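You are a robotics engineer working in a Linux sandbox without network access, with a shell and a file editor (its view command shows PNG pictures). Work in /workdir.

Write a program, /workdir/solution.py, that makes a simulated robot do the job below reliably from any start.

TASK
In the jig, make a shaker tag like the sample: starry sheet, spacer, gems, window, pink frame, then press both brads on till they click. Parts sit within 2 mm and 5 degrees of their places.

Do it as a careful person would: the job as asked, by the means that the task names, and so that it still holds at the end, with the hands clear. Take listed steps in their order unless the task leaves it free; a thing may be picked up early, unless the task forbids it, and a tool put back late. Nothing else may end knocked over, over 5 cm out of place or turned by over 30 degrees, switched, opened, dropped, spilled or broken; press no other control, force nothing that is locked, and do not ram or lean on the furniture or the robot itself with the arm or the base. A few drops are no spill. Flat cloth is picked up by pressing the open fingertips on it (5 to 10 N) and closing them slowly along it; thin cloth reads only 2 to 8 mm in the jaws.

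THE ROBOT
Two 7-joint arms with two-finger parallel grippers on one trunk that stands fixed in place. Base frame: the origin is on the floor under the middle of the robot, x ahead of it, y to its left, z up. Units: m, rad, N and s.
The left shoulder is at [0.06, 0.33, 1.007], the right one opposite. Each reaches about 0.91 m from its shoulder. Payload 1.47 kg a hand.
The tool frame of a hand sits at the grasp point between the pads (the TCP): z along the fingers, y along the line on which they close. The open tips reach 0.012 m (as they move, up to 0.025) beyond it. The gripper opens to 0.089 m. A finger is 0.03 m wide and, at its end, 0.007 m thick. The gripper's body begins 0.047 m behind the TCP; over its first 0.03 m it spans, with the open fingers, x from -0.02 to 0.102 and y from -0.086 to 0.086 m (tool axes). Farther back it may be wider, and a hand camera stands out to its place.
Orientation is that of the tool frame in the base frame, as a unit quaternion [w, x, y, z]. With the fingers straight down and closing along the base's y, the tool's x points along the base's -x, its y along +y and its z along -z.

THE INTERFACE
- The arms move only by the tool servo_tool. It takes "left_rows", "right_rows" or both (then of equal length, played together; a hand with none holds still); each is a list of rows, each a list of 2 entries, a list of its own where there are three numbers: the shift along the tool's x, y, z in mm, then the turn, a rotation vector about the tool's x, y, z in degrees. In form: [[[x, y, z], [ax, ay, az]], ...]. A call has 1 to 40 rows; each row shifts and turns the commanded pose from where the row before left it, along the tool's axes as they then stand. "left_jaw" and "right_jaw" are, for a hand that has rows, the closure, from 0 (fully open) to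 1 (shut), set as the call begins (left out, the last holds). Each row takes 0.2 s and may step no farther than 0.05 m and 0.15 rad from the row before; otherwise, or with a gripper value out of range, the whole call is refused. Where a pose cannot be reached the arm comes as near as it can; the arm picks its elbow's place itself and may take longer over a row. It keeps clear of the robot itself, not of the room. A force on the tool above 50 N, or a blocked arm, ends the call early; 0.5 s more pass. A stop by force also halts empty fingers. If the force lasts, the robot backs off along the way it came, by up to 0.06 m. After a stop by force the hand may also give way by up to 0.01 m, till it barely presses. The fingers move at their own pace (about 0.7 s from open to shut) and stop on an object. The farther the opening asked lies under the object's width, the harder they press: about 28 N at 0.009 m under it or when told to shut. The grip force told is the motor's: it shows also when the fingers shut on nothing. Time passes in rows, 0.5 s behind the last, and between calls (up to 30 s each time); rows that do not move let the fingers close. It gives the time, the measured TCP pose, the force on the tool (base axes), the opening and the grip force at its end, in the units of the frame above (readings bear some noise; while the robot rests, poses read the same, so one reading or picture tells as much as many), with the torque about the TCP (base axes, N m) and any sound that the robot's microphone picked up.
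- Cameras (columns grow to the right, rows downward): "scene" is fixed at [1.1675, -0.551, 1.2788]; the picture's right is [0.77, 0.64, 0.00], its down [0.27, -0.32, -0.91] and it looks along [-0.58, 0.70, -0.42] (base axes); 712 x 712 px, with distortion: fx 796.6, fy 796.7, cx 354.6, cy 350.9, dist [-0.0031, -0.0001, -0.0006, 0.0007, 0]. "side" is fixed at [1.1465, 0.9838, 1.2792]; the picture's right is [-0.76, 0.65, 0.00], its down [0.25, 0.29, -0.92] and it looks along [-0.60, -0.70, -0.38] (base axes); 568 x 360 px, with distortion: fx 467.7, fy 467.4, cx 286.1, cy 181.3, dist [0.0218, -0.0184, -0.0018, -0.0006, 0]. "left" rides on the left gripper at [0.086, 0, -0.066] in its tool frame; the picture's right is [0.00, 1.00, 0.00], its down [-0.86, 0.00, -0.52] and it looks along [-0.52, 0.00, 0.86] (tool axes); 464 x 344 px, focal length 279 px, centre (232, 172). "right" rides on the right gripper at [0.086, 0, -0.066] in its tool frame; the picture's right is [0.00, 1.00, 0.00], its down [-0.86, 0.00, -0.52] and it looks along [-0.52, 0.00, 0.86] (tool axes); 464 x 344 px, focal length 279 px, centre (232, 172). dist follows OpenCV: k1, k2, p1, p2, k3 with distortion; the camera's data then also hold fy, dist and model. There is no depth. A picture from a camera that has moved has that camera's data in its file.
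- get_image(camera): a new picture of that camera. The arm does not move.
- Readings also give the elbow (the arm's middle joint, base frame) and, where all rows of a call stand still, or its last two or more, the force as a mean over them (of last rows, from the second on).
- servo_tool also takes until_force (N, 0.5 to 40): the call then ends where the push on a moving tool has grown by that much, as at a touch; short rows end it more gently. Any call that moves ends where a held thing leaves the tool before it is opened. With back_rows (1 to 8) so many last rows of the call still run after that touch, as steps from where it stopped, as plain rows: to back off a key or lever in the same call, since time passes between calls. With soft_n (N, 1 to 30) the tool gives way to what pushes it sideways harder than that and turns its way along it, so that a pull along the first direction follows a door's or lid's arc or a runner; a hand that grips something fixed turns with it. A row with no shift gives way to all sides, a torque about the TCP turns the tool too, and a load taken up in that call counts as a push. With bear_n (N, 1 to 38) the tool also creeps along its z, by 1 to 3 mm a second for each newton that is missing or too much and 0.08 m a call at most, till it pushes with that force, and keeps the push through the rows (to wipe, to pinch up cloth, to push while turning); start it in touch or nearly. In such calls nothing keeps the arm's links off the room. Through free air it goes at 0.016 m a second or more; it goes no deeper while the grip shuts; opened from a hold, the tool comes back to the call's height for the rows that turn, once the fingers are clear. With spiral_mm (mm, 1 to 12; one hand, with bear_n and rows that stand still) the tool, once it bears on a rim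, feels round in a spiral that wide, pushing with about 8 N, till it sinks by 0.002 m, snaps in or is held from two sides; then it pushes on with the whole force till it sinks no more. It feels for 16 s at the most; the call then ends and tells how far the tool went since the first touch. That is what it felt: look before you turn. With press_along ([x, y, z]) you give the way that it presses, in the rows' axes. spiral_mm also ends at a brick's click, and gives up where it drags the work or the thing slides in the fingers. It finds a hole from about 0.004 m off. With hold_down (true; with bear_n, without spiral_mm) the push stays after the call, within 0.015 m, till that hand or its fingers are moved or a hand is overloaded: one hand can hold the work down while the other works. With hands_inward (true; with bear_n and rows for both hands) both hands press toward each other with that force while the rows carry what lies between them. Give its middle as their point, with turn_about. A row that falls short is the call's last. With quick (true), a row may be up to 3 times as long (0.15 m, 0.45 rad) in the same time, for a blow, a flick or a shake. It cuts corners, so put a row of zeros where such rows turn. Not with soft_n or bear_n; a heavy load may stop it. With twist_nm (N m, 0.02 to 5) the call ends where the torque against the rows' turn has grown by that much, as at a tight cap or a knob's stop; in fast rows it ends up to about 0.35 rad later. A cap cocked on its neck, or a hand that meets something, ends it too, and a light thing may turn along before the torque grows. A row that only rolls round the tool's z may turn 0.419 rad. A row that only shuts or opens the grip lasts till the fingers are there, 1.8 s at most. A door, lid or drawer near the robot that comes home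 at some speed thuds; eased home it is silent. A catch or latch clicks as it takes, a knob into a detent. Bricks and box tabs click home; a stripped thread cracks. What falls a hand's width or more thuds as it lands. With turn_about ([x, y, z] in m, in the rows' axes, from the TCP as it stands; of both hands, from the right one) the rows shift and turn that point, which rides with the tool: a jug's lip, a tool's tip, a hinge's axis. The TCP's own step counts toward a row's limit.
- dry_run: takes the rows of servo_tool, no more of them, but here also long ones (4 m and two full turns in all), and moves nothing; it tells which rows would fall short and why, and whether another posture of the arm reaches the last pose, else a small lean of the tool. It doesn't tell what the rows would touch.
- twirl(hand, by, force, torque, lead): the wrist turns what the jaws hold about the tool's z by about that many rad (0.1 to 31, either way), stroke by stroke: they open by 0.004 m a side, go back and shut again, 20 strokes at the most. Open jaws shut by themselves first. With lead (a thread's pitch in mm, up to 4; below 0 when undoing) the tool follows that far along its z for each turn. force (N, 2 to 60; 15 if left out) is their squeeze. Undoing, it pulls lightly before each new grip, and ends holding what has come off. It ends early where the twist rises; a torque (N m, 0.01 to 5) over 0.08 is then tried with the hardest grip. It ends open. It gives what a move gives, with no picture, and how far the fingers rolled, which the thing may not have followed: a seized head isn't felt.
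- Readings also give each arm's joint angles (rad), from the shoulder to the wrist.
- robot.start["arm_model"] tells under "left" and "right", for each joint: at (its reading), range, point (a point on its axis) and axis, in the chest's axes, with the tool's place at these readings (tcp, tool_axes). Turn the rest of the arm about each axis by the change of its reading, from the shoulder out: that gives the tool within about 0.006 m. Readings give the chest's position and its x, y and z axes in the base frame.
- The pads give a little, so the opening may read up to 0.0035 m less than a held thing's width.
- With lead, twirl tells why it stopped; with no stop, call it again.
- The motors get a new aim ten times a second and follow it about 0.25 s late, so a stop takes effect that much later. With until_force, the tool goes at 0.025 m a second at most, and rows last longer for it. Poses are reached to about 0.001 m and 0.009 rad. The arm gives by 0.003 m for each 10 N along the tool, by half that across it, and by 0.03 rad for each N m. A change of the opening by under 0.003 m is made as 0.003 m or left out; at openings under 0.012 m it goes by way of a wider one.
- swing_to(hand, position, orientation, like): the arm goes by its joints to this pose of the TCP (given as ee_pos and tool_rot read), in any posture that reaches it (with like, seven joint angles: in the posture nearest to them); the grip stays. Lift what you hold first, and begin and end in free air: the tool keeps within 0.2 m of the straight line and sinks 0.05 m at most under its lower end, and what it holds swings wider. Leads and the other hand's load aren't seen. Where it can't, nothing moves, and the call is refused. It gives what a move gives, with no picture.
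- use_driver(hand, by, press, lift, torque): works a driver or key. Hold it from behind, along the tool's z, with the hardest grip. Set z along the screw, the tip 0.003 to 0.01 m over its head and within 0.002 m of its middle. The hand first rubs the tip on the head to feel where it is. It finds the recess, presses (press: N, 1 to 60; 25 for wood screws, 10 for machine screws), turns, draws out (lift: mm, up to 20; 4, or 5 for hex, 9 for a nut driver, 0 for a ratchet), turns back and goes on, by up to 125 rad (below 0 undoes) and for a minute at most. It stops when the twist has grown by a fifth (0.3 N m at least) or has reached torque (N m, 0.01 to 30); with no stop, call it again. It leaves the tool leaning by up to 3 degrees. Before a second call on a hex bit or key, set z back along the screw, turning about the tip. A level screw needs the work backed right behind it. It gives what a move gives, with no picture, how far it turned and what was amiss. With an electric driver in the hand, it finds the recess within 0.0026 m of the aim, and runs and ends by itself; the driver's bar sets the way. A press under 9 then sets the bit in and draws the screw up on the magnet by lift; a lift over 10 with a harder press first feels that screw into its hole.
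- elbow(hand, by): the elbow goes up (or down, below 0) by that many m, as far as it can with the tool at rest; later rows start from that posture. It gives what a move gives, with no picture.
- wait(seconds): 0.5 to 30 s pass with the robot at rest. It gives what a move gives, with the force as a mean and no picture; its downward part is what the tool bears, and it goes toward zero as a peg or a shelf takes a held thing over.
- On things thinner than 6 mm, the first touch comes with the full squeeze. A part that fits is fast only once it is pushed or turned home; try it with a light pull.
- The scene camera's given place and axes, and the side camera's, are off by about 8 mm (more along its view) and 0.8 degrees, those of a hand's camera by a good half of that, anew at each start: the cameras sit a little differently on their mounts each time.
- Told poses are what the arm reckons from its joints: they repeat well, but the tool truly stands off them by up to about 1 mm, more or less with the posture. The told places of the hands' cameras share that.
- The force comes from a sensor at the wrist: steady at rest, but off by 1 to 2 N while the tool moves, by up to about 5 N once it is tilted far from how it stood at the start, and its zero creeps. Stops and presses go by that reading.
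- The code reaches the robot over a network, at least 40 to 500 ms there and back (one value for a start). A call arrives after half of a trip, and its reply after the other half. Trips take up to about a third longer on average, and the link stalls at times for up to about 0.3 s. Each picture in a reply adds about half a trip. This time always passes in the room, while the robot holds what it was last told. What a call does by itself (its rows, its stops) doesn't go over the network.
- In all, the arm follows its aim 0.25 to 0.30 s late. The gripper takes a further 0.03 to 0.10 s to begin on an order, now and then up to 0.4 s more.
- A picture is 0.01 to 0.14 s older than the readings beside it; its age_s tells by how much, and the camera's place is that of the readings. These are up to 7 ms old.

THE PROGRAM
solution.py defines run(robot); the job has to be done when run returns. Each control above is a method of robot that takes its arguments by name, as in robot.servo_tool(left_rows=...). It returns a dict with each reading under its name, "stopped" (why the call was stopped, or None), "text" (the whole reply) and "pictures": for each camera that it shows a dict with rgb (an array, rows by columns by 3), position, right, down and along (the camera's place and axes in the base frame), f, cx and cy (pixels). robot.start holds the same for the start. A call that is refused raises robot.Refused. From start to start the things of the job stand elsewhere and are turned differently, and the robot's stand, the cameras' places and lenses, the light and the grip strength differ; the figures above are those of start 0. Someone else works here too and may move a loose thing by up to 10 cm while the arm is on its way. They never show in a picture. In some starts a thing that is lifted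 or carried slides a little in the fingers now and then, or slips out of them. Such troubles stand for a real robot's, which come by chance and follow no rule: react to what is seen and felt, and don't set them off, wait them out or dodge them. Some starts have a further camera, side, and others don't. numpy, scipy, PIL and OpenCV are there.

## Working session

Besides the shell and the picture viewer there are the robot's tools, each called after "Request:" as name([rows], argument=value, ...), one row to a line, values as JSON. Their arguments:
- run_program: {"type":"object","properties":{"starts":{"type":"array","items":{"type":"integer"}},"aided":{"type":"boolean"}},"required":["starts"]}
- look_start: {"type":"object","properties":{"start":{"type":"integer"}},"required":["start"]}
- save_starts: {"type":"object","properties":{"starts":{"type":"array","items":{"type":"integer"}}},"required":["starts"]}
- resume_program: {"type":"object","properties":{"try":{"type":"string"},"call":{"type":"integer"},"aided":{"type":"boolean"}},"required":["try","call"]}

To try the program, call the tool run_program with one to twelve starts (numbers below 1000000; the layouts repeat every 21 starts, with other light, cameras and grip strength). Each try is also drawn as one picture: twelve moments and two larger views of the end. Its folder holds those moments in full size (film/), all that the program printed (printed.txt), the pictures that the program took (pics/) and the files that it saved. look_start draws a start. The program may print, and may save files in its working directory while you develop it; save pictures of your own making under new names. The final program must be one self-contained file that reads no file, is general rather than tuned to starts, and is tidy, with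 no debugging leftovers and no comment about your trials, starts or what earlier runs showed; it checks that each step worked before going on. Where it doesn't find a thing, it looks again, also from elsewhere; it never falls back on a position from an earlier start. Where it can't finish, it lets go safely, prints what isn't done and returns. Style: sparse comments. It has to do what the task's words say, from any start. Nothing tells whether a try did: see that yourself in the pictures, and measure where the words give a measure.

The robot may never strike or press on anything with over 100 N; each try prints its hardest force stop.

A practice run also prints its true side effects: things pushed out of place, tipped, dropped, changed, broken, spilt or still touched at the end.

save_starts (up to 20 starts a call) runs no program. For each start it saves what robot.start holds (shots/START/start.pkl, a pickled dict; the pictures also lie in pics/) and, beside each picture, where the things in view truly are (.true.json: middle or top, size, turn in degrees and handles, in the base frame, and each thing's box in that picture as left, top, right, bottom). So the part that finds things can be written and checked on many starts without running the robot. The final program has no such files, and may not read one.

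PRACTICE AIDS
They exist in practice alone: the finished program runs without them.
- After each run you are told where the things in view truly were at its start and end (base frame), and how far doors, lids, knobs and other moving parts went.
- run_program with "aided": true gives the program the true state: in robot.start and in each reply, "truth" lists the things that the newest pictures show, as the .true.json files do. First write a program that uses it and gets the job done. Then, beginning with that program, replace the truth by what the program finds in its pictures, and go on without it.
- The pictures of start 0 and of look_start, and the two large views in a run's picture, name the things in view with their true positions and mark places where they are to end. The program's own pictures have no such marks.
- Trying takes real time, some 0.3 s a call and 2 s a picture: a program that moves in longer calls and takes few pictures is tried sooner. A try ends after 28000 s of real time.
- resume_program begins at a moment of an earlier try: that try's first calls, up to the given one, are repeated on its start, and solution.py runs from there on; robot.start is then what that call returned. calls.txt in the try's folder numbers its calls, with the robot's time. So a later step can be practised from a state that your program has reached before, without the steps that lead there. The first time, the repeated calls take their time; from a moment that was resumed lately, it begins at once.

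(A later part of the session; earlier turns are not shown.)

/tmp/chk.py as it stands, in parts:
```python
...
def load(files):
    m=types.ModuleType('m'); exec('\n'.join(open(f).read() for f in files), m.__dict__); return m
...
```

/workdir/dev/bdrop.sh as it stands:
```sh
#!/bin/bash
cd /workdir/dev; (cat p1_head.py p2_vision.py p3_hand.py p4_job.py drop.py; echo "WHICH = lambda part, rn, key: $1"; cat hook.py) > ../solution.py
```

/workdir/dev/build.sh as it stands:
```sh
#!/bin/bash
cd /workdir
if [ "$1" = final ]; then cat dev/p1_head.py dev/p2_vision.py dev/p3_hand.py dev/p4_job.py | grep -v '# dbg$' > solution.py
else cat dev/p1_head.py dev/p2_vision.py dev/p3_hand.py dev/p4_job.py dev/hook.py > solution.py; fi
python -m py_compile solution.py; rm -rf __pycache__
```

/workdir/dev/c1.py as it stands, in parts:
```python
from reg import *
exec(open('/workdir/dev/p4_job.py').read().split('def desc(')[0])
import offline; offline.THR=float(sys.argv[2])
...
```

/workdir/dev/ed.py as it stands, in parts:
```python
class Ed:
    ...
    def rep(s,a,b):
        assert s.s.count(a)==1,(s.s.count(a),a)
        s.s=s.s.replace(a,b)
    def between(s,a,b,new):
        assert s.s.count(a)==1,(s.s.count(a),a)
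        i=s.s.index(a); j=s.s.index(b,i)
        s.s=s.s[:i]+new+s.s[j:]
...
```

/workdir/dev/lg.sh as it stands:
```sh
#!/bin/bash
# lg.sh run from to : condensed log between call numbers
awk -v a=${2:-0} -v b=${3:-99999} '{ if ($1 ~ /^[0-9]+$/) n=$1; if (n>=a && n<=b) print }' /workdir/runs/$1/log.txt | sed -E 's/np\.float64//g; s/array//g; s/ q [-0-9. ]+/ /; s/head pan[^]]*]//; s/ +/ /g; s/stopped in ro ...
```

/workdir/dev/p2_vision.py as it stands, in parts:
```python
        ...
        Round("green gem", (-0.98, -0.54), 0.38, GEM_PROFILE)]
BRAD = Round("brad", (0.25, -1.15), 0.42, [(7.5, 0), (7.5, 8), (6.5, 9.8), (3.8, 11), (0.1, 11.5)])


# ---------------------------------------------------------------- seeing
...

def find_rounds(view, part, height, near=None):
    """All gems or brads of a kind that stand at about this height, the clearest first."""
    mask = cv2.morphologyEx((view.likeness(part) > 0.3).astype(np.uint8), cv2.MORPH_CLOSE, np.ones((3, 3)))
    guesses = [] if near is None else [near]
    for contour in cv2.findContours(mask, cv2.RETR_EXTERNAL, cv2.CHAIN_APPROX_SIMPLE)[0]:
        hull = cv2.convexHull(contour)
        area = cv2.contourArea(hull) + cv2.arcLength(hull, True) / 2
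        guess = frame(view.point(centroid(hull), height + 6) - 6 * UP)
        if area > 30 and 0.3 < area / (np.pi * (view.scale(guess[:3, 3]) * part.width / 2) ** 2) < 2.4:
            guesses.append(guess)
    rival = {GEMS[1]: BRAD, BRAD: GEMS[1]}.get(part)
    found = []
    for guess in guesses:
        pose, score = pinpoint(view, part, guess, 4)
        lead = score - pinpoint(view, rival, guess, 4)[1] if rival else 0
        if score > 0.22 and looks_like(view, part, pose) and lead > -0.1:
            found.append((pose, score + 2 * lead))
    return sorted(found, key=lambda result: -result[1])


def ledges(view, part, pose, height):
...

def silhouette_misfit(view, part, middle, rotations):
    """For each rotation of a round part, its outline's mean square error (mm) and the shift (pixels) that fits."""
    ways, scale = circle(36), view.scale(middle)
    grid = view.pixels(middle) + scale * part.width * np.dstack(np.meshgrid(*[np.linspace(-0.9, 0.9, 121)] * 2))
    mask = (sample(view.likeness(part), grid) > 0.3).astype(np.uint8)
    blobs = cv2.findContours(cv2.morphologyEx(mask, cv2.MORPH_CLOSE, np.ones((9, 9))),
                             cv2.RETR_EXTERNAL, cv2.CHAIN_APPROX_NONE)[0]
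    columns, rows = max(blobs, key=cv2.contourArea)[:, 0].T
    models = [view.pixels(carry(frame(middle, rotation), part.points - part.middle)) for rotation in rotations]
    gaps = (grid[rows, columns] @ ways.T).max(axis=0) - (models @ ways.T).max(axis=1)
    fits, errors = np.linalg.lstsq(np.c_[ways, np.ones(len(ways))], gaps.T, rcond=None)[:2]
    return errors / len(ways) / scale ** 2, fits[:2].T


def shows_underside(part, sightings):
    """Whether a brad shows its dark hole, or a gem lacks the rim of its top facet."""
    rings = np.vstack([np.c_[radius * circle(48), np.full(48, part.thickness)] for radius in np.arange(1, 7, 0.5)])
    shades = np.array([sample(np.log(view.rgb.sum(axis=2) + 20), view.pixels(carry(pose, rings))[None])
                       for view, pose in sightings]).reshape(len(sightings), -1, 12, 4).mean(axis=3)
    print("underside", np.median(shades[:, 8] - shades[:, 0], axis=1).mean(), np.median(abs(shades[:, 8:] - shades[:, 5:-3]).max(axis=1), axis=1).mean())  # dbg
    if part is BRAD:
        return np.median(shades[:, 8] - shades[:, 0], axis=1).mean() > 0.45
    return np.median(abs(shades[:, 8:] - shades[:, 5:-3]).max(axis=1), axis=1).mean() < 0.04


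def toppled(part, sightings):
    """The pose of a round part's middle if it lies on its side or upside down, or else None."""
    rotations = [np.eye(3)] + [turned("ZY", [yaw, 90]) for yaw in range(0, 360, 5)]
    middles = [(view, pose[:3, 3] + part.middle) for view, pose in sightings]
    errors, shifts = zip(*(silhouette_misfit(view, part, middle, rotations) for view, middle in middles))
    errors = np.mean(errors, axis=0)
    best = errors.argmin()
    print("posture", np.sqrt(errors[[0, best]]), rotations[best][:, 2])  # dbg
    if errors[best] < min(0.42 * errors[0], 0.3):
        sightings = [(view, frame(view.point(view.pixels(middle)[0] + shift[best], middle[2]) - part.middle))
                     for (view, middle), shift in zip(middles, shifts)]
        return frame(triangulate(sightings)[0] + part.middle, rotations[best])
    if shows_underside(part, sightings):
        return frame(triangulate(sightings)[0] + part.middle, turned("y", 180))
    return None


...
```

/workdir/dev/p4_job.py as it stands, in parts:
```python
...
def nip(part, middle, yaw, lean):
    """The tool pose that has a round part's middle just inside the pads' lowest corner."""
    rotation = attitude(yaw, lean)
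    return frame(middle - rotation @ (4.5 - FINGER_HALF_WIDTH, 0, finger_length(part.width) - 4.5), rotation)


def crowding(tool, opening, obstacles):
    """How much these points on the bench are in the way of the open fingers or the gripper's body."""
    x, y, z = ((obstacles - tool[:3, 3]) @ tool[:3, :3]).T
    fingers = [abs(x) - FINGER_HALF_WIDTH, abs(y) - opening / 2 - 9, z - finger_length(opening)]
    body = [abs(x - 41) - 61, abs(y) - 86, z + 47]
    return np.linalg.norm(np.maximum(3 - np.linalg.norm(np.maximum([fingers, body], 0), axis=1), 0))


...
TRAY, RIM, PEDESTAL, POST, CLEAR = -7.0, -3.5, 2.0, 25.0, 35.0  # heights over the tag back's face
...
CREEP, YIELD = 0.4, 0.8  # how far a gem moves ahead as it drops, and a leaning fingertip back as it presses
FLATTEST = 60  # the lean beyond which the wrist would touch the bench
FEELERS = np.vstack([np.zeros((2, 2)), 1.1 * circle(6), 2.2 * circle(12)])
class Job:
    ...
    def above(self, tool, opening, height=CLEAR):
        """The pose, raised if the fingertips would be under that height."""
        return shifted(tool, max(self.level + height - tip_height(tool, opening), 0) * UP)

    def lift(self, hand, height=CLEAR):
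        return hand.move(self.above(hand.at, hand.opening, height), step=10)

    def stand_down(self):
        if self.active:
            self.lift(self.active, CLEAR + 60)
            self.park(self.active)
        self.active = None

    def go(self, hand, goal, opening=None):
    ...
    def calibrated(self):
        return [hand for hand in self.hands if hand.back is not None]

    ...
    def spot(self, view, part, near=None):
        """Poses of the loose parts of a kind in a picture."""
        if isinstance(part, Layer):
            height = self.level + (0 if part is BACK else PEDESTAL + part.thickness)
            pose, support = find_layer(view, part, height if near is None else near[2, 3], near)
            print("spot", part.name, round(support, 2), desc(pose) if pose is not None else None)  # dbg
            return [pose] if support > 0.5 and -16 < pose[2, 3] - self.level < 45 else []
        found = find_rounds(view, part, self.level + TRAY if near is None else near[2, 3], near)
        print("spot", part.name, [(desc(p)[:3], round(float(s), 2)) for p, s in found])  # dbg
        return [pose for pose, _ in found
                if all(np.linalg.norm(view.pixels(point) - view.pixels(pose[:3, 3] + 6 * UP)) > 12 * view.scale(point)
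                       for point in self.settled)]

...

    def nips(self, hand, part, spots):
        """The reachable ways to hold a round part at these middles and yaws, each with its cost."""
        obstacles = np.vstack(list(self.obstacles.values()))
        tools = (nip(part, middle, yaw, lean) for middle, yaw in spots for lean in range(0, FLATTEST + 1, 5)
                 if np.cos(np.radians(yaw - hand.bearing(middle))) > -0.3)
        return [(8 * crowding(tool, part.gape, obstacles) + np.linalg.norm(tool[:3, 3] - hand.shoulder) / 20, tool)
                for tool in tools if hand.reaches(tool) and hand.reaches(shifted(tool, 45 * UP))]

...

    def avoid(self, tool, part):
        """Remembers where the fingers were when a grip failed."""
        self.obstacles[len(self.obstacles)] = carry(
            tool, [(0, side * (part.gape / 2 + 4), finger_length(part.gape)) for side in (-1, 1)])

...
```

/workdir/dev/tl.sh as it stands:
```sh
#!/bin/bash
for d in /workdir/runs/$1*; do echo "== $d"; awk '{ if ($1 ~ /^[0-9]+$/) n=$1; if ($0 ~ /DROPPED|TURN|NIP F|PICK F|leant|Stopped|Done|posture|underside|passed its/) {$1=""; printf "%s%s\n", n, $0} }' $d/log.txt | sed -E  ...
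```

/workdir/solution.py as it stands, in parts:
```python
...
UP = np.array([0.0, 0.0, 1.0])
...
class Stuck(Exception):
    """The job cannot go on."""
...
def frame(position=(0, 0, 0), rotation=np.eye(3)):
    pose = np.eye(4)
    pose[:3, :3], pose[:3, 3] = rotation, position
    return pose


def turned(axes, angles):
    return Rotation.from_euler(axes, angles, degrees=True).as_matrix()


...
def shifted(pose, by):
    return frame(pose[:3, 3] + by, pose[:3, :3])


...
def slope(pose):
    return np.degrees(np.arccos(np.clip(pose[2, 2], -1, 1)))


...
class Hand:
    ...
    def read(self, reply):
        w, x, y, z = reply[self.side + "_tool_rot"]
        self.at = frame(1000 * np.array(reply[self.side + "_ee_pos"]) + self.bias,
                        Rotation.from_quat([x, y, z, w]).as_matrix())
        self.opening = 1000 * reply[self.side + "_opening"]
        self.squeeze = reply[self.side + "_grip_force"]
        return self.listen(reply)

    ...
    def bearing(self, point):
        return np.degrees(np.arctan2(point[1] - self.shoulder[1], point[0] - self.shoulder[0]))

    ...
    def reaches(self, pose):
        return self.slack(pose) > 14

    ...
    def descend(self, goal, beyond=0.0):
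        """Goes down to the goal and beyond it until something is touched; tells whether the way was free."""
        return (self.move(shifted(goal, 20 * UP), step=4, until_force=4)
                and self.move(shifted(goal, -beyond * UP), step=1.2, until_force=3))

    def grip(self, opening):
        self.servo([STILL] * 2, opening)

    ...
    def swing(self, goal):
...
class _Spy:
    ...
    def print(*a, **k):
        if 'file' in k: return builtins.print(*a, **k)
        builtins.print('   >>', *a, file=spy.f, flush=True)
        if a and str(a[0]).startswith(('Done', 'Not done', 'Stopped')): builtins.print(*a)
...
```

```bash
cd /workdir/dev; cat > /tmp/e.py <<'E'
import sys; sys.path.insert(0,'/workdir/dev')
from ed import Ed
with Ed('/workdir/dev/p2_vision.py') as e:
    e.rep('''def find_rounds(view, part, height, near=None):
    """All gems or brads of a kind that stand at about this height, the clearest first."""''',
'''def find_rounds(view, part, height, near=None, lying=False):
    """All gems or brads of a kind that stand, or may also lie, at about this height, the clearest first."""''')
    e.rep('''            found.append((pose, score + 2 * lead))
''','''            found.append((pose, score + 2 * lead))
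        elif lying and guess is not near and on_side(silhouette_misfit(view, part, guess[:3, 3] + part.middle)[0]):
            found.append((guess, 0))
''')
    e.rep('''def silhouette_misfit(view, part, middle, rotations):
    """For each rotation of a round part, its outline's mean square error (mm) and the shift (pixels) that fits."""''',
'''def silhouette_misfit(view, part, middle):
    """For each posture of a round part, its outline's mean square error (mm) and the shift (pixels) that fits."""''')
    e.rep('''max(blobs, key=cv2.contourArea)[:, 0].T''','''max(blobs, key=cv2.contourArea, default=np.zeros((1, 1, 2), int))[:, 0].T''')
    e.rep('''part.points - part.middle)) for rotation in rotations]''','''part.points - part.middle)) for rotation in POSTURES]''')
    e.rep('''def shows_underside(''','''def on_side(errors):
    return errors.min() < min(0.42 * errors[0], 0.3)


def shows_underside(''')
    e.rep('''    rotations = [np.eye(3)] + [turned("ZY", [yaw, 90]) for yaw in range(0, 360, 5)]
''','')
    e.rep('silhouette_misfit(view, part, middle, rotations) for','silhouette_misfit(view, part, middle) for')
    e.rep('np.sqrt(errors[[0, best]]), rotations[best]','np.sqrt(errors[[0, best]]), POSTURES[best]')
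    e.rep('if errors[best] < min(0.42 * errors[0], 0.3):','if on_side(errors):')
    e.rep('part.middle, rotations[best])','part.middle, POSTURES[best])')
    e.rep('''(3.8, 11), (0.1, 11.5)])
''','''(3.8, 11), (0.1, 11.5)])
POSTURES = [np.eye(3)] + [turned("ZY", [yaw, 90]) for yaw in range(0, 360, 5)]  # standing, then on the side
''')
with Ed('/workdir/dev/p4_job.py') as e:
    e.rep('''        found = find_rounds(view, part, self.level + TRAY if near is None else near[2, 3], near)
''','''        height = self.level + TRAY if near is None else near[2, 3]
        found = find_rounds(view, part, height, near, part in self.disturbed)
''')
    e.rep('''FLATTEST = 60  # the lean beyond which the wrist would touch the bench''',
          '''LEANS = range(-30, 61, 5)  # beyond these the camera or the wrist would touch the bench''')
    e.between('    def nips(self','    def avoid(','''    def rated(self, hand, part, tools):
        """Those of the tool poses that the hand reaches, each with its cost."""
        obstacles = np.vstack(list(self.obstacles.values()))
        return [(8 * crowding(tool, part.gape, obstacles) + np.linalg.norm(tool[:3, 3] - hand.shoulder) / 20, tool)
                for tool in tools if hand.reaches(tool) and hand.reaches(shifted(tool, 45 * UP))]

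    def plan_turn(self, part, pose):
        """The hand and its poses that best right a toppled part and set it down where a part once stood."""
        middle, options = pose[:3, 3], []
        yaws = np.degrees(np.arctan2(pose[1, 2], pose[0, 2])) + np.arange(0, 360, 15 if slope(pose) > 135 else 180)
        for hand in self.calibrated():
            takes = [nip(part, middle, yaw, lean) for yaw in yaws for lean in LEANS
                     if lean >= 0 and np.cos(np.radians(yaw - hand.bearing(middle))) > -0.3]
            puts = [self.above(nip(part, home + part.middle, hand.bearing(home) + 180 * (lean < 0), lean),
                               part.width, home[2] - self.level) for home in self.homes for lean in LEANS]
            for (first, take), (second, put) in itertools.product(*(self.rated(hand, part, t) for t in (takes, puts))):
                after = put @ np.linalg.inv(take) @ pose
                options.append((first + second + max(slope(after), 25) + after[2, 3], hand, take, put))
        if not options:
            raise Stuck(f"the {part.name} lies toppled out of reach")
        return min(options, key=lambda option: option[0])[1:]

    def turn_over(self, part, pose):
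        """Turns a toppled part by up to a right angle and lets it settle."""
        hand, take, put = self.plan_turn(part, pose)
        print("TURN", hand.side, round(slope(pose)), "to", round(slope(put @ np.linalg.inv(take) @ pose)), "leans", round(180 - slope(take)), round(180 - slope(put)), pose[:3, 3], pose[:3, 2], put[:3, 3])  # dbg
        self.go(hand, take, part.gape)
        hand.descend(take)
        hand.grip(part.pinch)
        self.picked_at = hand.at
        if abs(hand.opening - part.width) < 3 and hand.squeeze > 5:
            self.lift(hand, CLEAR + 120)
            hand.swing(self.above(put, part.width, CLEAR + 120))
            self.go(hand, put)
            hand.descend(put)
            pose = put @ np.linalg.inv(take) @ pose
        else:
            print("NIP FAILED")  # dbg
            self.avoid(hand.at, part)
        self.places[part] = frame(np.r_[pose[:2, 3], self.level + TRAY])
        for opening in (hand.opening + 3.5, part.gape):
            hand.grip(opening)
        self.stand_down()

''')
E
cat ed.py; python /tmp/e.py; grep -n "def avoid" p4_job.py; grep -n FLATTEST p*.py; ./bdrop.sh "isinstance(part, Round)"; cd ..; python -m py_compile solution.py; rm -rf __pycache__; python - <<'E'
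import pickle
s=pickle.load(open('/workdir/shots/0/start.pkl','rb'))
print(s['arm_model']['left']['range'])
E
```

```text
class Ed:
    def __init__(s,f): s.f=f; s.s=open(f).read()
    def rep(s,a,b):
        assert s.s.count(a)==1,(s.s.count(a),a)
        s.s=s.s.replace(a,b)
    def between(s,a,b,new):
        assert s.s.count(a)==1,(s.s.count(a),a)
        i=s.s.index(a); j=s.s.index(b,i)
        s.s=s.s[:i]+new+s.s[j:]
    def __enter__(s): return s
    def __exit__(s,t,*a):
        if t is None: open(s.f,'w').write(s.s)
360:    def avoid(self, tool, part):
[[-3.05433, 3.05433], [-2.02458, 2.05949], [-3.05433, 3.05433], [-0.05236, 3.15905], [-3.05433, 3.05433], [-1.65806, 3.10669], [-3.05433, 3.05433]]
```

Request:
run_program(starts=[34,35,36,38])

```text
start 34: the program ran to its end; ended at 1005 s after 655 calls; force stops 0; side effects: none; picture: runs/036_start34/film.png
truly, at the start (base frame, m): starry sheet middle [0.678, -0.257, 0.773], turned -96.0 degrees; thick spacer middle [0.665, 0.313, 0.778], turned -73.0 degrees; clear window middle [0.688, -0.168, 0.773], turned -96.0 degrees; front frame middle [0.692, 0.227, 0.773], turned -73.0 degrees; red gem middle [0.661, 0.141, 0.768], turned -73.0 degrees; gold gem middle [0.766, 0.173, 0.768], turned -73.0 degrees; green gem middle [0.713, 0.157, 0.768], turned -73.0 degrees; brass brad middle [0.64, -0.327, 0.769], turned -96.0 degrees; brass brad middle [0.7, -0.333, 0.769], turned -96.0 degrees; tag back middle [0.701, 0.02, 0.78], turned -90.0 degrees; tag jig middle [0.695, 0.02, 0.764], turned -90.0 degrees; gem tray middle [0.687, 0.241, 0.765], turned -73.0 degrees; brad tray middle [0.68, -0.242, 0.765], turned -96.0 degrees
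truly, at the end (base frame, m): starry sheet middle [0.69, 0.02, 0.771], turned -90.0 degrees; thick spacer middle [0.69, 0.02, 0.778], turned -90.0 degrees; clear window middle [0.69, 0.02, 0.785], turned -90.0 degrees; front frame middle [0.69, 0.02, 0.787], turned -90.0 degrees; red gem middle [0.724, 0.02, 0.777], turned -77.0 degrees; gold gem middle [0.69, 0.02, 0.777], turned 151.0 degrees; green gem middle [0.656, 0.02, 0.777], turned -34.0 degrees; brass brad middle [0.628, 0.02, 0.795], turned -83.0 degrees; brass brad middle [0.75, 0.02, 0.795], turned 9.0 degrees; gem tray middle [0.688, 0.241, 0.765], turned -73.0 degrees; brad tray middle [0.684, -0.241, 0.765], turned -95.0 degrees; paper sheet middle [0.881, 0.555, 0.761], its own corners [[0.86, 0.682, 0.759], [0.757, 0.588, 0.759], [0.902, 0.428, 0.762], [1.005, 0.522, 0.762]], 100% lying open; paper sheet middle [0.884, 0.56, 0.761], its own corners [[0.86, 0.686, 0.759], [0.759, 0.59, 0.759], [0.907, 0.433, 0.762], [1.009, 0.529, 0.762]], 100% lying open
truly, parts that move: cover of the winter card turns from 0 (shut) to 170 (open) degrees: -0 at the start, -0 to -0 on the way, -0 at the end; press cover plate turns from 0 (shut) to 108 (open) degrees: 0 at the start, 0 to 0 on the way, 0 at the end; press bed slides from 0 (shut) to 250 (open) mm: 0 at the start, 0 to 0 on the way, 0 at the end
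Done: the tag is assembled and both brads clicked.

start 35: the program ran to its end; ended at 1107 s after 747 calls; force stops 0; side effects: none; picture: runs/036_start35/film.png
truly, at the start (base frame, m): starry sheet middle [0.632, -0.278, 0.773], turned -62.0 degrees; thick spacer middle [0.577, 0.268, 0.778], turned -56.0 degrees; clear window middle [0.589, -0.199, 0.773], turned -62.0 degrees; front frame middle [0.628, 0.194, 0.773], turned -56.0 degrees; red gem middle [0.623, 0.103, 0.768], turned -56.0 degrees; gold gem middle [0.714, 0.165, 0.768], turned -56.0 degrees; green gem middle [0.669, 0.134, 0.768], turned -56.0 degrees; brass brad middle [0.641, -0.356, 0.769], turned -62.0 degrees; brass brad middle [0.693, -0.328, 0.769], turned -62.0 degrees; brad tray middle [0.625, -0.265, 0.765], turned -62.0 degrees
truly, at the end (base frame, m): starry sheet middle [0.639, -0.031, 0.771], turned -90.0 degrees; thick spacer middle [0.639, -0.031, 0.778], turned -90.0 degrees; clear window middle [0.639, -0.031, 0.785], turned -90.0 degrees; front frame middle [0.64, -0.031, 0.787], turned -90.0 degrees; red gem middle [0.674, -0.031, 0.777], turned -173.0 degrees; gold gem middle [0.639, -0.031, 0.777], turned -33.0 degrees; green gem middle [0.605, -0.032, 0.777], turned -47.0 degrees; brass brad middle [0.578, -0.031, 0.795], turned 146.0 degrees; brass brad middle [0.7, -0.031, 0.795], turned -37.0 degrees; brad tray middle [0.627, -0.259, 0.765], turned -62.0 degrees; paper sheet middle [0.831, 0.505, 0.761], its own corners [[0.81, 0.632, 0.759], [0.707, 0.538, 0.759], [0.852, 0.378, 0.762], [0.955, 0.472, 0.762]], 100% lying open; paper sheet middle [0.834, 0.51, 0.761], its own corners [[0.81, 0.636, 0.759], [0.709, 0.54, 0.759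], [0.857, 0.383, 0.762], [0.959, 0.479, 0.762]], 100% lying open; gem tray middle [0.619, 0.206, 0.765], turned -56.0 degrees
truly, parts that move: cover of the winter card turns from 0 (shut) to 170 (open) degrees: -0 at the start, -0 to -0 on the way, -0 at the end; press crank turns from 0 (shut) to 1800 (open) degrees: 0 at the start, 0 to 0 on the way, 0 at the end; press cover plate turns from 0 (shut) to 108 (open) degrees: 0 at the start, 0 to 0 on the way, 0 at the end; press bed slides from 0 (shut) to 250 (open) mm: 0 at the start, 0 to 0 on the way, 0 at the end
Done: the tag is assembled and both brads clicked.

start 36: the program ran to its end; ended at 1122 s after 636 calls; force stops 0; side effects: none; picture: runs/036_start36/film.png
truly, at the start (base frame, m): starry sheet middle [0.676, -0.116, 0.773], turned -97.0 degrees; thick spacer middle [0.661, 0.427, 0.778], turned -89.0 degrees; clear window middle [0.688, -0.026, 0.773], turned -97.0 degrees; front frame middle [0.663, 0.337, 0.773], turned -89.0 degrees; red gem middle [0.609, 0.262, 0.768], turned -89.0 degrees; gold gem middle [0.719, 0.265, 0.768], turned -89.0 degrees; green gem middle [0.664, 0.264, 0.768], turned -89.0 degrees; brass brad middle [0.637, -0.184, 0.769], turned -97.0 degrees; brass brad middle [0.697, -0.192, 0.769], turned -97.0 degrees; brad tray middle [0.678, -0.101, 0.765], turned -97.0 degrees; tag back middle [0.701, 0.12, 0.78], turned -90.0 degrees
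truly, at the end (base frame, m): starry sheet middle [0.69, 0.12, 0.771], turned -90.0 degrees; thick spacer middle [0.69, 0.12, 0.778], turned -90.0 degrees; clear window middle [0.69, 0.12, 0.785], turned -90.0 degrees; front frame middle [0.691, 0.12, 0.787], turned -90.0 degrees; red gem middle [0.724, 0.12, 0.777], turned -170.0 degrees; gold gem middle [0.689, 0.12, 0.777], turned -28.0 degrees; green gem middle [0.655, 0.12, 0.777], turned 79.0 degrees; brass brad middle [0.606, -0.2, 0.77], turned -31.0 degrees; brass brad middle [0.695, -0.194, 0.769], turned -97.0 degrees; gem tray middle [0.663, 0.352, 0.765], turned -89.0 degrees; paper sheet middle [0.881, 0.655, 0.761], its own corners [[0.86, 0.782, 0.759], [0.757, 0.688, 0.759], [0.902, 0.528, 0.762], [1.005, 0.622, 0.762]], 100% lying open; paper sheet middle [0.884, 0.66, 0.761], its own corners [[0.86, 0.786, 0.759], [0.759, 0.69, 0.759], [0.907, 0.533, 0.762], [1.009, 0.629, 0.762]], 100% lying open
truly, parts that move: press cover plate turns from 0 (shut) to 108 (open) degrees: 0 at the start, 0 to 0 on the way, 0 at the end; press bed slides from 0 (shut) to 250 (open) mm: 0 at the start, 0 to 0 on the way, 0 at the end; cover of the winter card turns from 0 (shut) to 170 (open) degrees: -0 at the start, -0 to -0 on the way, -0 at the end
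Stopped: the brad would not go over the posts.
Not done: brad, brad.

start 38: the program ran to its end; ended at 1351 s after 852 calls; force stops 0; side effects: none; picture: runs/036_start38/film.png
truly, at the start (base frame, m): starry sheet middle [0.671, -0.258, 0.773], turned -98.0 degrees; thick spacer middle [0.717, 0.274, 0.778], turned -107.0 degrees; clear window middle [0.685, -0.169, 0.773], turned -98.0 degrees; front frame middle [0.69, 0.188, 0.773], turned -107.0 degrees; red gem middle [0.616, 0.135, 0.768], turned -107.0 degrees; gold gem middle [0.721, 0.102, 0.768], turned -107.0 degrees; green gem middle [0.668, 0.119, 0.768], turned -107.0 degrees; brass brad middle [0.631, -0.326, 0.769], turned -98.0 degrees; brass brad middle [0.691, -0.335, 0.769], turned -98.0 degrees; gem tray middle [0.695, 0.203, 0.765], turned -107.0 degrees; tag back middle [0.751, -0.03, 0.78], turned -90.0 degrees; tag jig middle [0.745, -0.03, 0.764], turned -90.0 degrees
truly, at the end (base frame, m): starry sheet middle [0.741, -0.031, 0.771], turned -90.0 degrees; thick spacer middle [0.74, -0.031, 0.778], turned -90.0 degrees; clear window middle [0.74, -0.031, 0.785], turned -90.0 degrees; front frame middle [0.741, -0.031, 0.787], turned -90.0 degrees; red gem middle [0.774, -0.031, 0.777], turned 25.0 degrees; gold gem middle [0.74, -0.031, 0.777], turned 7.0 degrees; green gem middle [0.706, -0.032, 0.777], turned 175.0 degrees; brass brad middle [0.802, -0.031, 0.795], turned -79.0 degrees; brass brad middle [0.701, -0.191, 0.77], turned -111.0 degrees; brad tray middle [0.681, -0.241, 0.765], turned -99.0 degrees; gem tray middle [0.694, 0.202, 0.765], turned -107.0 degrees
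truly, parts that move: cover of the winter card turns from 0 (shut) to 170 (open) degrees: -0 at the start, -0 to -0 on the way, -0 at the end; press cover plate turns from 0 (shut) to 108 (open) degrees: 0 at the start, 0 to 0 on the way, 0 at the end; press bed slides from 0 (shut) to 250 (open) mm: 0 at the start, 0 to 0 on the way, 0 at the end
Stopped: the brad could not be put in its place.
Not done: brad.
```

```bash
cd /workdir; W=80 dev/tl.sh 036
```

```text
== /workdir/runs/036_start34
137 DROPPED red gem 0 0.36 [674.98 117.25 810.22 -0.04 -0.01 -18.54] 
199 DROPPED gold gem 0 0.88 [706.34 86.88 808.12 0.25 0.1 -19.69] 
210 TURN left 90 to 30 leans 0 60 [674.26 98.26 771.4 ] [0.17 -0.98 0. ] [753.63 <[1.05 0.48]>
280 DROPPED green gem 0 0.64 [703.48 105.02 807.56 -0.11 -0.02 -18.51] 
463 DROPPED brad 0 0.58 [701.7 -164.37 809.18 -0.07 0. 14.87] 
474 TURN right 90 to 25 leans 50 15 [690.95 -139. 771.53] [-0.82 -0.57 0. ] [684 <[0.7 0.24]>
576 DROPPED brad 0 0.21 [652.03 -268.15 807.36 -0.1 0.02 6.94] 
587 TURN right 90 to 25 leans 60 5 [644.71 -305.21 768.96] [-0.17 -0.98 0. ] [68 <[0.7 0.18]>
655 Done: the tag is assembled and both brads clicked. 
== /workdir/runs/036_start35
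134 DROPPED red gem 0 0.95 [644.92 33.77 810. -0.09 -0.36 -20.36] 
154 TURN left 180 to 100 leans 55 25 [660.03 69.44 767.23] [0. 0. -1.] [605.88 1 <[0.3 0.3] u-0.02 0.03>
177 TURN left 180 to 95 leans 60 25 [650.73 101.54 771.71] [0. 0. -1.] [605.88 1 <[0.16 0.16] u0.00 0.01>
197 TURN left 90 to 30 leans 0 60 [626.07 106.66 772.59] [0.94 -0.34 0. ] [611.3 <[0.91 0.3>
262 DROPPED gold gem 0 0.47 [681.59 102.18 807.22 0.35 -0.07 -16.98] 
276 TURN left 180 to 95 leans 60 25 [731.95 39.43 769.07] [0. 0. -1.] [605.88 10 <[0.79 0.79] u-0.02 0.02>
302 TURN left 180 to 95 leans 60 25 [642.41 98.22 771.61] [0. 0. -1.] [605.88 10 <[0.41 0.41] u0.00 0.01>
370 DROPPED green gem 0 0.72 [650.53 58.44 808.17 0.22 0.03 -19.52] 
378 TURN left 180 to 95 leans 60 25 [647.76 51.93 766.92] [0. 0. -1.] [605.88 10 <[0.24 0.24] u-0.02 0.03>
545 PICK FAILED 
569 DROPPED brad 0 0.69 [651.45 -154.13 810.54 0. -0.22 -0.55] 
643 TURN right 90 to 10 leans 60 20 [781.12 -129.97 768.27] [-0.64 -0.77 0. ] [6 <[0.74 0.25]>
676 DROPPED brad 0 0.12 [641.4 -318.71 808.44 0.02 -0.29 -77.81] 
690 TURN right 90 to 10 leans 60 20 [685.6 -342.45 769.49] [-0.98 0.17 0. ] [622 <[0.68 0.2>
747 Done: the tag is assembled and both brads clicked. 
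== /workdir/runs/036_start36
131 DROPPED red gem 0 0.52 [650.98 219.73 807.35 -0.02 0. -12.46] 
148 TURN left 90 to 25 leans 60 5 [663.23 224.5 772.24] [-0.34 0.94 0. ] [595.85 <[1.29 0.42]>
213 DROPPED gold gem 0 0.52 [704.76 220.18 807.41 -0.1 -0.12 -12.23] 
278 DROPPED green gem 0 0.33 [672.62 236.1 807.24 0.23 0.01 -10.67] 
447 DROPPED brad 0 0.3 [642.7 -108.27 809.86 -0.06 0.25 -34.16] 
463 PICK FAILED 
631 Stopped: the brad would not go over the posts. 
== /workdir/runs/036_start38
134 DROPPED red gem 0 0.7 [679.78 54.06 810.57 -0.11 -0.07 26.08] 
145 TURN left 180 to 90 leans 60 30 [673.32 65.62 767.2 ] [0. 0. -1.] [596.91 13 <[0.2 0.2] u0.01 0.02>
168 TURN left 90 to 30 leans 0 60 [617.21 133.77 773.14] [0.94 -0.34 0. ] [603.5 <[1.24 0.38]>
249 DROPPED gold gem 0 0.81 [742.32 40.63 809.4 0.32 -0.33 -20. ] 
257 TURN right 180 to 105 leans 45 30 [745.51 45.14 763.44] [0. 0. -1.] [600.24  <[0.23 0.23] u-0.00 0.01>
264 NIP FAILED 
281 TURN left 180 to 90 leans 60 30 [838.03 51.04 766.03] [0. 0. -1.] [596.91 13 <[0.15 0.15] u-0.00 0.02>
304 TURN left 180 to 90 leans 60 30 [641.27 125.35 771.76] [0. 0. -1.] [596.91 1 <[0.27 0.27] u-0.01 0.03>
384 DROPPED green gem 0 0.7 [718.4 55.59 809.81 -0.14 -0.26 -20. ] 
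398 TURN left 180 to 90 leans 60 30 [717.92 38.16 767.4 ] [0. 0. -1.] [596.91 13 <[0.26 0.26] u-0.01 0.03>
581 DROPPED brad 0 0.53 [720.24 -205.21 810.44 -0.14 -0.11 11.19] 
592 TURN right 90 to 25 leans 55 10 [685.5 -197.15 772.42] [-1. 0. 0.] [675.79 - <[0.71 0.26]>
596 NIP FAILED 
607 TURN right 90 to 25 leans 50 15 [686.9 -196. 771.63] [-1. 0.09 0. ] [674.3 - <[0.65 0.28]>
683 TURN right 90 to 25 leans 50 15 [687.86 -197.5 769.77] [-0.97 0.26 0. ] [674 <[0.72 0.22]>
687 NIP FAILED 
704 TURN right 90 to 25 leans 50 15 [689.24 -197.46 769.74] [-0.94 0.34 0. ] [67 <[0.67 0.21]>
733 PICK FAILED 
746 PICK FAILED 
754 TURN right 90 to 25 leans 55 10 [695.47 -198.27 771.49] [-1. 0.09 0. ] [675. <[0.52 0.33]>
758 NIP FAILED 
769 TURN right 90 to 25 leans 50 15 [697.22 -194.01 771.67] [-1. 0.09 0. ] [674. <[0.53 0.32]>
773 NIP FAILED 
784 TURN right 90 to 25 leans 55 10 [698.84 -193.41 770.68] [-0.98 0.17 0. ] [67 <[0.55 0.29]>
788 NIP FAILED 
799 TURN right 90 to 25 leans 55 10 [698.51 -194.78 771.53] [-0.98 0.17 0. ] [67 <[0.56 0.31]>
803 NIP FAILED 
814 TURN right 90 to 25 leans 55 10 [698.97 -193.77 771.21] [-0.97 0.26 0. ] [67 <[0.52 0.27]>
818 NIP FAILED 
829 TURN right 90 to 25 leans 55 10 [699.21 -193.8 770.27] [-0.94 0.34 0. ] [675 <[0.52 0.29]>
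833 NIP FAILED 
844 TURN right 90 to 25 leans 55 10 [699.64 -192.74 770.75] [-0.91 0.42 0. ] [67 <[0.52 0.29]>
848 NIP FAILED 
852 Stopped: the brad could not be put in its place. 
```

```bash
cd /workdir; W=130 dev/lg.sh 036_start36 447 500 | grep -v -E "wait|IMG" | head -60; echo; W=130 dev/lg.sh 036_start38 754 776 | grep -v -E "wait|IMG"
```

```text
447 servo l t808 643.7 -108.0 838.5 F [0.3, 0.1, 0.9] o5.9 g0 {'jaw': 0.94}
 >> DROPPED brad 0 0.3 [ 642.7 -108.27 809.86 -0.06 0.25 -34.16]
 >> SLIPPED
448 servo l t810 643.7 -108.0 838.4 F [0.2, 0.2, 0.9] o25.9 g0 {'jaw': 0.71}
449 servo l t811 643.4 -107.8 842.7 F [0.5, -0.1, 0.5] o25.9 g0 
 >> spot brad [(([ 636.38, -182.2 , 763.47]), 0.89), (([ 695.78, -189.5 , 763.47]), 0.86), (([757.74, 135.23, 763.47]), 0.32)]
 >> spot brad [(([717.96, 265.19, 763.47]), 0.32)]
450 servo l t813 585.4 -100.7 831.7 F [0.7, 0.3, 0.5] o25.9 g0 {'jaw': 0.71}
 >> spot brad [(([ 608.99, -201.77, 765.54]), 0.68)]
453 servo l t818 570.6 -161.5 832.9 F [0.6, -0.3, 0.4] o25.9 g0 {'jaw': 0.71}
 >> spot brad [(([ 608.5 , -202.14, 765.54]), 0.4), (([ 608.55, -202.23, 765.54]), 0.4)]
 >> LEDGE 75
456 servo l t822 608.7 -201.1 834.3 F [0.4, -0.4, 0.5] o25.9 g0 {'jaw': 0.71}
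 >> spot brad [(([ 695.53, -192.6 , 765.54]), 0.72), (([ 609.1 , -201.33, 765.54]), 0.29), (([ 611.54, -203.53, 765.54]), 0.28)]
 >> posture [0.51 0.36] [0.5 0.87 0. ]
 >> underside -0.17572534 0.18307948
 >> triangulated [ 608.88 -201.8 766.01] 0.7
 >> PUT brad left [ 608.88 -201.8 766.01 0. 0. -44.09] lean 15
459 servo l t825 608.8 -200.4 833.1 F [0.3, -0.3, 0.2] o25.9 g0 
460 servo l t827 609.7 -201.2 814.3 F [0.3, 0.0, 0.7] o25.9 g0 {'until_force': 4}
461 servo l t833 609.7 -201.3 794.4 F [-0.4, 0.0, 1.7] o25.9 g0 {'until_force': 3} row 21 : FORCE
 >> floor True 1.36 767.4
462 servo l t834 608.2 -200.5 794.9 F [0.4, -0.1, 0.6] o25.9 g0 
463 servo l t836 608.9 -200.3 795.8 F [0.0, -0.2, 2.9] o11.5 g17 {'jaw': 0.94}
 >> PICK FAILED
464 servo l t838 608.6 -200.2 794.7 F [0.2, -0.4, 0.5] o25.9 g0 {'jaw': 0.71}
 >> spot brad [(([ 636.38, -182.2 , 763.47]), 0.89), (([ 695.78, -189.5 , 763.47]), 0.86), (([757.74, 135.23, 763.47]), 0.32)]
 >> spot brad [(([717.96, 265.19, 763.47]), 0.32)]
465 servo l t841 608.4 -200.4 892.2 F [0.3, -0.1, 0.3] o25.9 g0 
466 swing l t845 521.9 519.4 980.1 F [0.5, 0.4, 0.7] o25.9 g0 
467 swing r t848 582.9 -255.5 893.9 F [-0.2, -0.5, -0.4] o88.9 g0 
468 servo r t850 582.5 -255.7 832.5 F [0.0, -0.5, 0.0] o25.5 g0 {'jaw': 0.71}
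 >> spot brad [(([ 693.51, -192.38, 766.01]), 0.99), (([ 603.57, -200.7 , 766.01]), 0.32)]
 >> LEDGE 75
471 servo r t854 603.1 -205.7 834.2 F [0.1, -0.8, -0.3] o25.5 g0 {'jaw': 0.71}
 >> spot brad [(([ 693.86, -191.49, 766.01]), 1.31), (([ 603.59, -200.03, 766.01]), 0.6), (([ 603.52, -200.05, 766.01]), 0.58)]
 >> posture [0.59 0.59] [0. 0. 1.]
 >> underside 0.0027190447 0.26139355
 >> triangulated [ 603.49 -200.45 764.31] 0.2
 >> PUT brad right [ 603.49 -200.45 764.31 0. 0. 63.41] lean 33
474 servo r t858 602.0 -205.7 834.3 F [0.0, -0.8, -0.5] o25.5 g0 
475 servo r t860 602.0 -205.3 813.3 F [-0.1, -0.9, 0.0] o25.5 g0 {'until_force': 4}
476 servo r t865 602.4 -205.1 794.4 F [0.4, -0.4, 0.9] o25.5 g0 {'until_force': 3} row 19 : FORCE
 >> floor True 1.58 765.9
477 servo r t866 601.5 -206.6 795.6 F [0.0, -0.7, -0.1] o25.5 g0 
478 servo r t868 601.6 -206.8 795.8 F [0.2, -0.8, 0.4] o14.0 g22 {'jaw': 0.94}
 >> hold change [-2.1 -0.32 0. -0. -0. -0. ] 0.27
481 servo r t872 602.1 -207.0 838.6 F [-0.3, -0.7, -0.3] o14.0 g22 
 >> hold change [ 0.84 -0.35 -0. 0. -0. -0. ] 0.43
484 servo r t878 708.0 64.6 840.1 F [0.5, -1.3, -0.4] o14.0 g22 
 >> hold change [ 0. -0. 0. -0. 0. 0.] 0.42
 >> register [-0.14 0.01 0.01 0.01 -0. -0.48] 0.71
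487 servo r t882 745.3 116.2 838.4 F [0.0, -1.0, 0.1] o14.0 g21 
 >> hold change [-0.08 0.93 -0. 0. -0. -0. ] 0.32
490 servo r t886 745.3 115.0 828.9 F [0.3, -0.8, -0.2] o14.0 g22 
 >> hold change [-0.35 -1.1 0. -0. 0. -0. ] 0.3
 >> align [-0.46 -0.96 0.18 0.03 -0.09 -0.16]
493 servo r t890 745.3 116.7 829.0 F [-0.3, -0.7, -0.1] o14.0 g22 
 >> hold change [ 0.43 0.76 0. 0. -0. -0. ] 0.27
 >> align [-0.16 -0.26 0.23 -0.08 0.18 0.07]

 >> spot brad [(([ 697.02, -198.85, 764. ]), 0.46), (([ 696.98, -198.85, 764. ]), 0.46)]
 >> posture [0.52 0.33] [-1. 0.09 0. ]
 >> TURN right 90 to 25 leans 55 10 [ 695.47 -198.27 771.49] [-1. 0.09 0. ] [ 675.79 -335.48 791.22]
755 servo r t1172 686.4 -195.2 832.5 F [-0.1, 0.2, 1.1] o26.0 g0 {'jaw': 0.71} stops so far: 1
756 servo r t1174 686.0 -196.5 810.9 F [-0.1, 0.6, 0.9] o26.0 g0 {'until_force': 4} stops so far: 1
757 servo r t1178 686.6 -196.1 798.4 F [0.1, 0.3, 1.5] o26.0 g0 {'until_force': 3} stops so far: 1 row 15 : FORCE
758 servo r t1180 688.1 -197.1 803.5 F [0.7, 0.0, 6.4] o0.0 g22 {'jaw': 0.94} stops so far: 1
 >> NIP FAILED
759 servo r t1181 688.1 -197.1 803.5 F [0.8, 0.0, 6.4] o0.0 g21 {'jaw': 0.96} stops so far: 1
760 servo r t1182 687.9 -197.2 803.6 F [-0.1, 0.4, 0.9] o26.0 g0 {'jaw': 0.71} stops so far: 1
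761 servo r t1185 687.4 -196.9 886.7 F [-0.3, 0.4, 0.8] o26.0 g0 stops so far: 1
762 swing r t1188 521.6 -518.3 981.3 F [0.0, -0.1, 0.3] o26.0 g0 stops so far: 1
 >> spot brad [(([ 688.54, -335.65, 763.93]), 1.14), (([ 629.34, -326.91, 763.93]), 1.0), (([720.3 , 100.66, 763.93]), 0.0)]
 >> spot brad [(([720.91, 100.68, 763.93]), 0.25)]
 >> spot brad []
 >> spot brad [(([ 690.13, -198. , 763.93]), 0.8), (([810.71, -22.52, 763.93]), 0.7)]
763 swing r t1190 678.7 -252.5 902.0 F [0.1, -0.5, 0.2] o26.0 g0 stops so far: 1
764 servo r t1192 677.1 -253.6 832.4 F [0.0, -0.3, 0.0] o26.0 g0 {'jaw': 0.71} stops so far: 1
 >> spot brad [(([ 699.19, -194.01, 763.93]), 0.5), (([ 698.66, -194.52, 763.93]), 0.44)]
 >> LEDGE 108
767 servo r t1195 698.8 -199.3 832.3 F [0.2, -0.3, 0.3] o26.0 g0 {'jaw': 0.71} stops so far: 1
 >> spot brad [(([ 698.79, -193.73, 763.93]), 0.28), (([ 698.71, -193.61, 763.93]), 0.28)]
 >> posture [0.53 0.32] [-1. 0.09 0. ]
 >> TURN right 90 to 25 leans 50 15 [ 697.22 -194.01 771.67] [-1. 0.09 0. ] [ 674.3 -335.47 792.04]
770 servo r t1200 689.2 -190.7 831.6 F [-0.1, 0.1, 1.0] o26.0 g0 {'jaw': 0.71} stops so far: 1
771 servo r t1203 689.5 -191.8 812.7 F [-0.2, -0.1, 1.0] o26.0 g0 {'until_force': 4} stops so far: 1
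772 servo r t1206 690.5 -191.8 799.4 F [-0.1, 0.0, 1.4] o26.0 g0 {'until_force': 3} stops so far: 1 row 14 : FORCE
773 servo r t1208 691.7 -192.1 804.6 F [-0.4, -0.1, 7.6] o0.0 g8 {'jaw': 0.94} stops so far: 1
 >> NIP FAILED
774 servo r t1209 691.6 -192.8 804.1 F [0.0, -0.1, 7.3] o0.0 g21 {'jaw': 0.96} stops so far: 1
775 servo r t1211 691.4 -193.0 804.2 F [0.0, 0.1, 0.9] o26.0 g0 {'jaw': 0.71} stops so far: 1
776 servo r t1213 690.8 -192.3 887.4 F [-0.2, 0.2, 0.5] o26.0 g0 stops so far: 1
```

```bash
cd /workdir; cat > dev/pv.py <<'E'
import pickle, cv2, numpy as np, sys, glob
ims=[]
for a in sys.argv[1:]:
    r,n=a.split(':'); fs=sorted(glob.glob(f'/workdir/runs/{r}/v*.pkl'))
    f=min(fs,key=lambda f:abs(int(f.split('/v')[-1][:-4])-int(n)))
    im=pickle.load(open(f,'rb'))['rgb'][...,::-1].copy(); cv2.putText(im,r[-7:]+f.split('/')[-1],(5,18),0,0.6,(0,255,255),2); ims.append(im)
while len(ims)%3: ims.append(0*ims[0])
cv2.imwrite('/workdir/view/a.png', np.vstack([np.hstack(ims[i:i+3]) for i in range(0,len(ims),3)]))
E
python dev/pv.py 036_start36:455 036_start36:470 036_start36:485 036_start38:592 036_start38:751 036_start38:769
```

```text
(no output)
```

View /workdir/view/a.png

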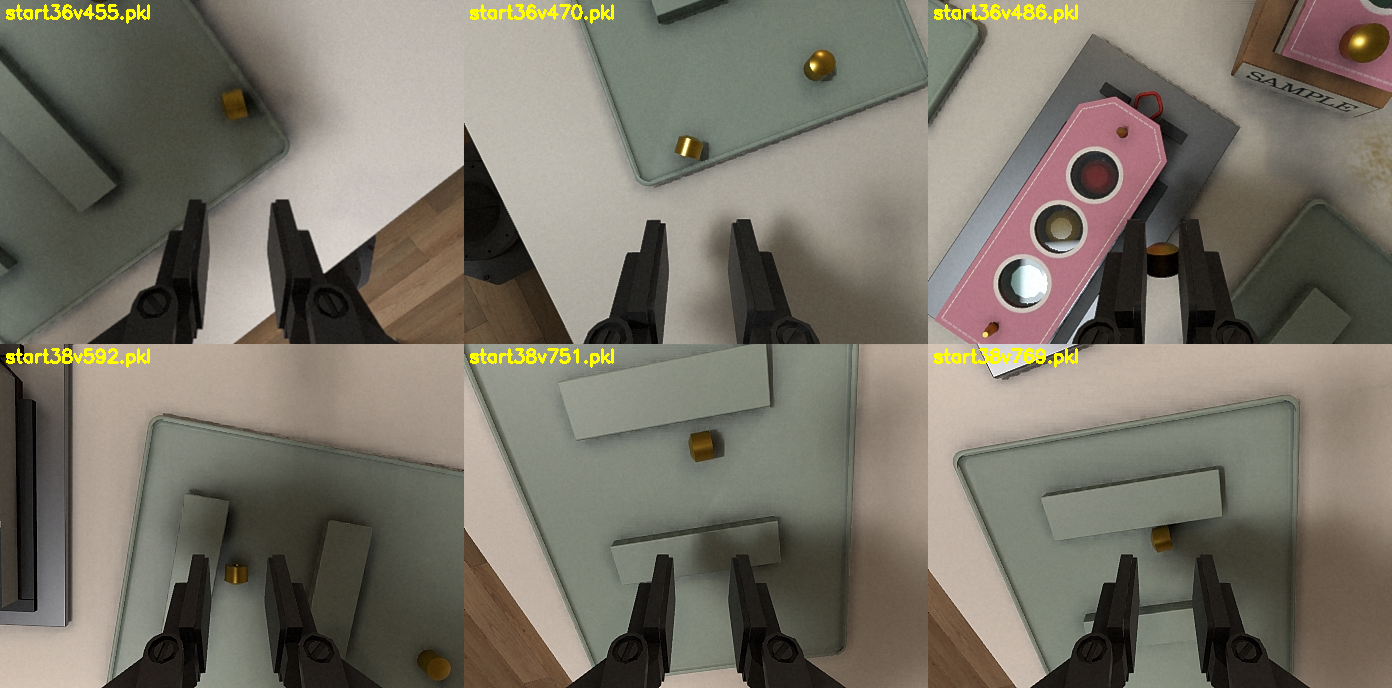

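```bash
cd /workdir; dev/build.sh final; wc -l solution.py; awk 'length>120{print FILENAME": "FNR}' solution.py; grep -n -E "dbg|print\(|open\(|pickle|truth" solution.py; grep -n "#" solution.py | cut -c1-150; python -m pyflakes solution.py 2>&1 | head; python - <<'E'
import ast,re
s=open('/workdir/solution.py').read(); t=ast.parse(s)
names=[n.name for n in ast.walk(t) if isinstance(n,(ast.FunctionDef,ast.ClassDef))]
names+=[x.id for n in t.body if isinstance(n,ast.Assign) for g in n.targets for x in ast.walk(g) if isinstance(x,ast.Name)]
print('used once:',[n for n in set(names) if len(re.findall(r'\b'+n+r'\b',s))<2])
for f in ast.walk(t):
    if isinstance(f,ast.FunctionDef):
        st={x.id for x in ast.walk(f) if isinstance(x,ast.Name) and isinstance(x.ctx,ast.Store)}|{a.arg for a in f.args.args}
        ld={x.id for x in ast.walk(f) if isinstance(x,ast.Name) and isinstance(x.ctx,ast.Load)}
        if st-ld-{'_','self'}: print(f.name, st-ld-{'_','self'})
E
cp solution.py dev/final_037.py
```

```text
1263 solution.py
1258:        print(f"Stopped: {trouble}.")
1261:        print(f"Not done: {', '.join(job.undone)}.")
1263:        print("Done: the tag is assembled and both brads clicked.")
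36:# ---------------------------------------------------------------- poses
88:# ---------------------------------------------------------------- the parts' shapes
202:POSTURES = [np.eye(3)] + [turned("ZY", [yaw, 90]) for yaw in range(0, 360, 5)]  # standing, then on the side
205:# ---------------------------------------------------------------- seeing
547:# ---------------------------------------------------------------- arms
650:# ---------------------------------------------------------------- grips
697:# ---------------------------------------------------------------- the job
700:TRAY, RIM, PEDESTAL, POST, CLEAR = -7.0, -3.5, 2.0, 25.0, 35.0  # heights over the tag back's face
702:CREEP, YIELD = 0.4, 0.8  # how far a gem moves ahead as it drops, and a leaning fingertip back as it presses
703:LEANS = range(-30, 61, 5)  # beyond these the camera or the wrist would touch the bench
724:    # Getting about
767:    # Finding things
854:    # Picking up
1010:    # Putting in place
1024:            if lifted and was - now > 1.5:  # it looks nearer because it slid down
1207:                # Under load a leaning hand rolls upright, so it needs reach to spare.
python3.13: No module named pyflakes
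used once: ['run']
```

```bash
cd /workdir; grep -m1 -B3 "stops so far" runs/036_start38/log.txt | cut -c1-330; grep -c leant runs/036_*/log.txt
```

```text
   >> bear 15 [ 0.14  0.05 -0.15]
662 servo r t1024 801.2 -31.3 830.0 F [-2.5, -1.2, 24.8] o0.0 g22 q 0.3 1.0 0.1 1.2 -0.1 0.4 0.1 {'bear_n': 25, 'soft_n': 2, 'press_along': [-0.5481417239598062, -0.0012169692270646987, 0.8363845822588268]}
   >> bear 25 [ 0.04  0.05 -0.45]
663 servo r t1027 800.6 -31.6 829.5 F [-0.9, 0.0, 2.2] o0.0 g22 q 0.3 1.0 0.1 1.2 -0.1 0.3 0.1 {'bear_n': 32, 'soft_n': 2, 'press_along': [-0.5604278117612265, -0.0015407458328920154, 0.828201843699229]} heard: snap stops so far: 1 stopped in row 10 (right hand): the arm was blocked; the commanded pose is now the measured one
runs/036_start34/log.txt:0
runs/036_start35/log.txt:0
runs/036_start36/log.txt:0
runs/036_start38/log.txt:0
```

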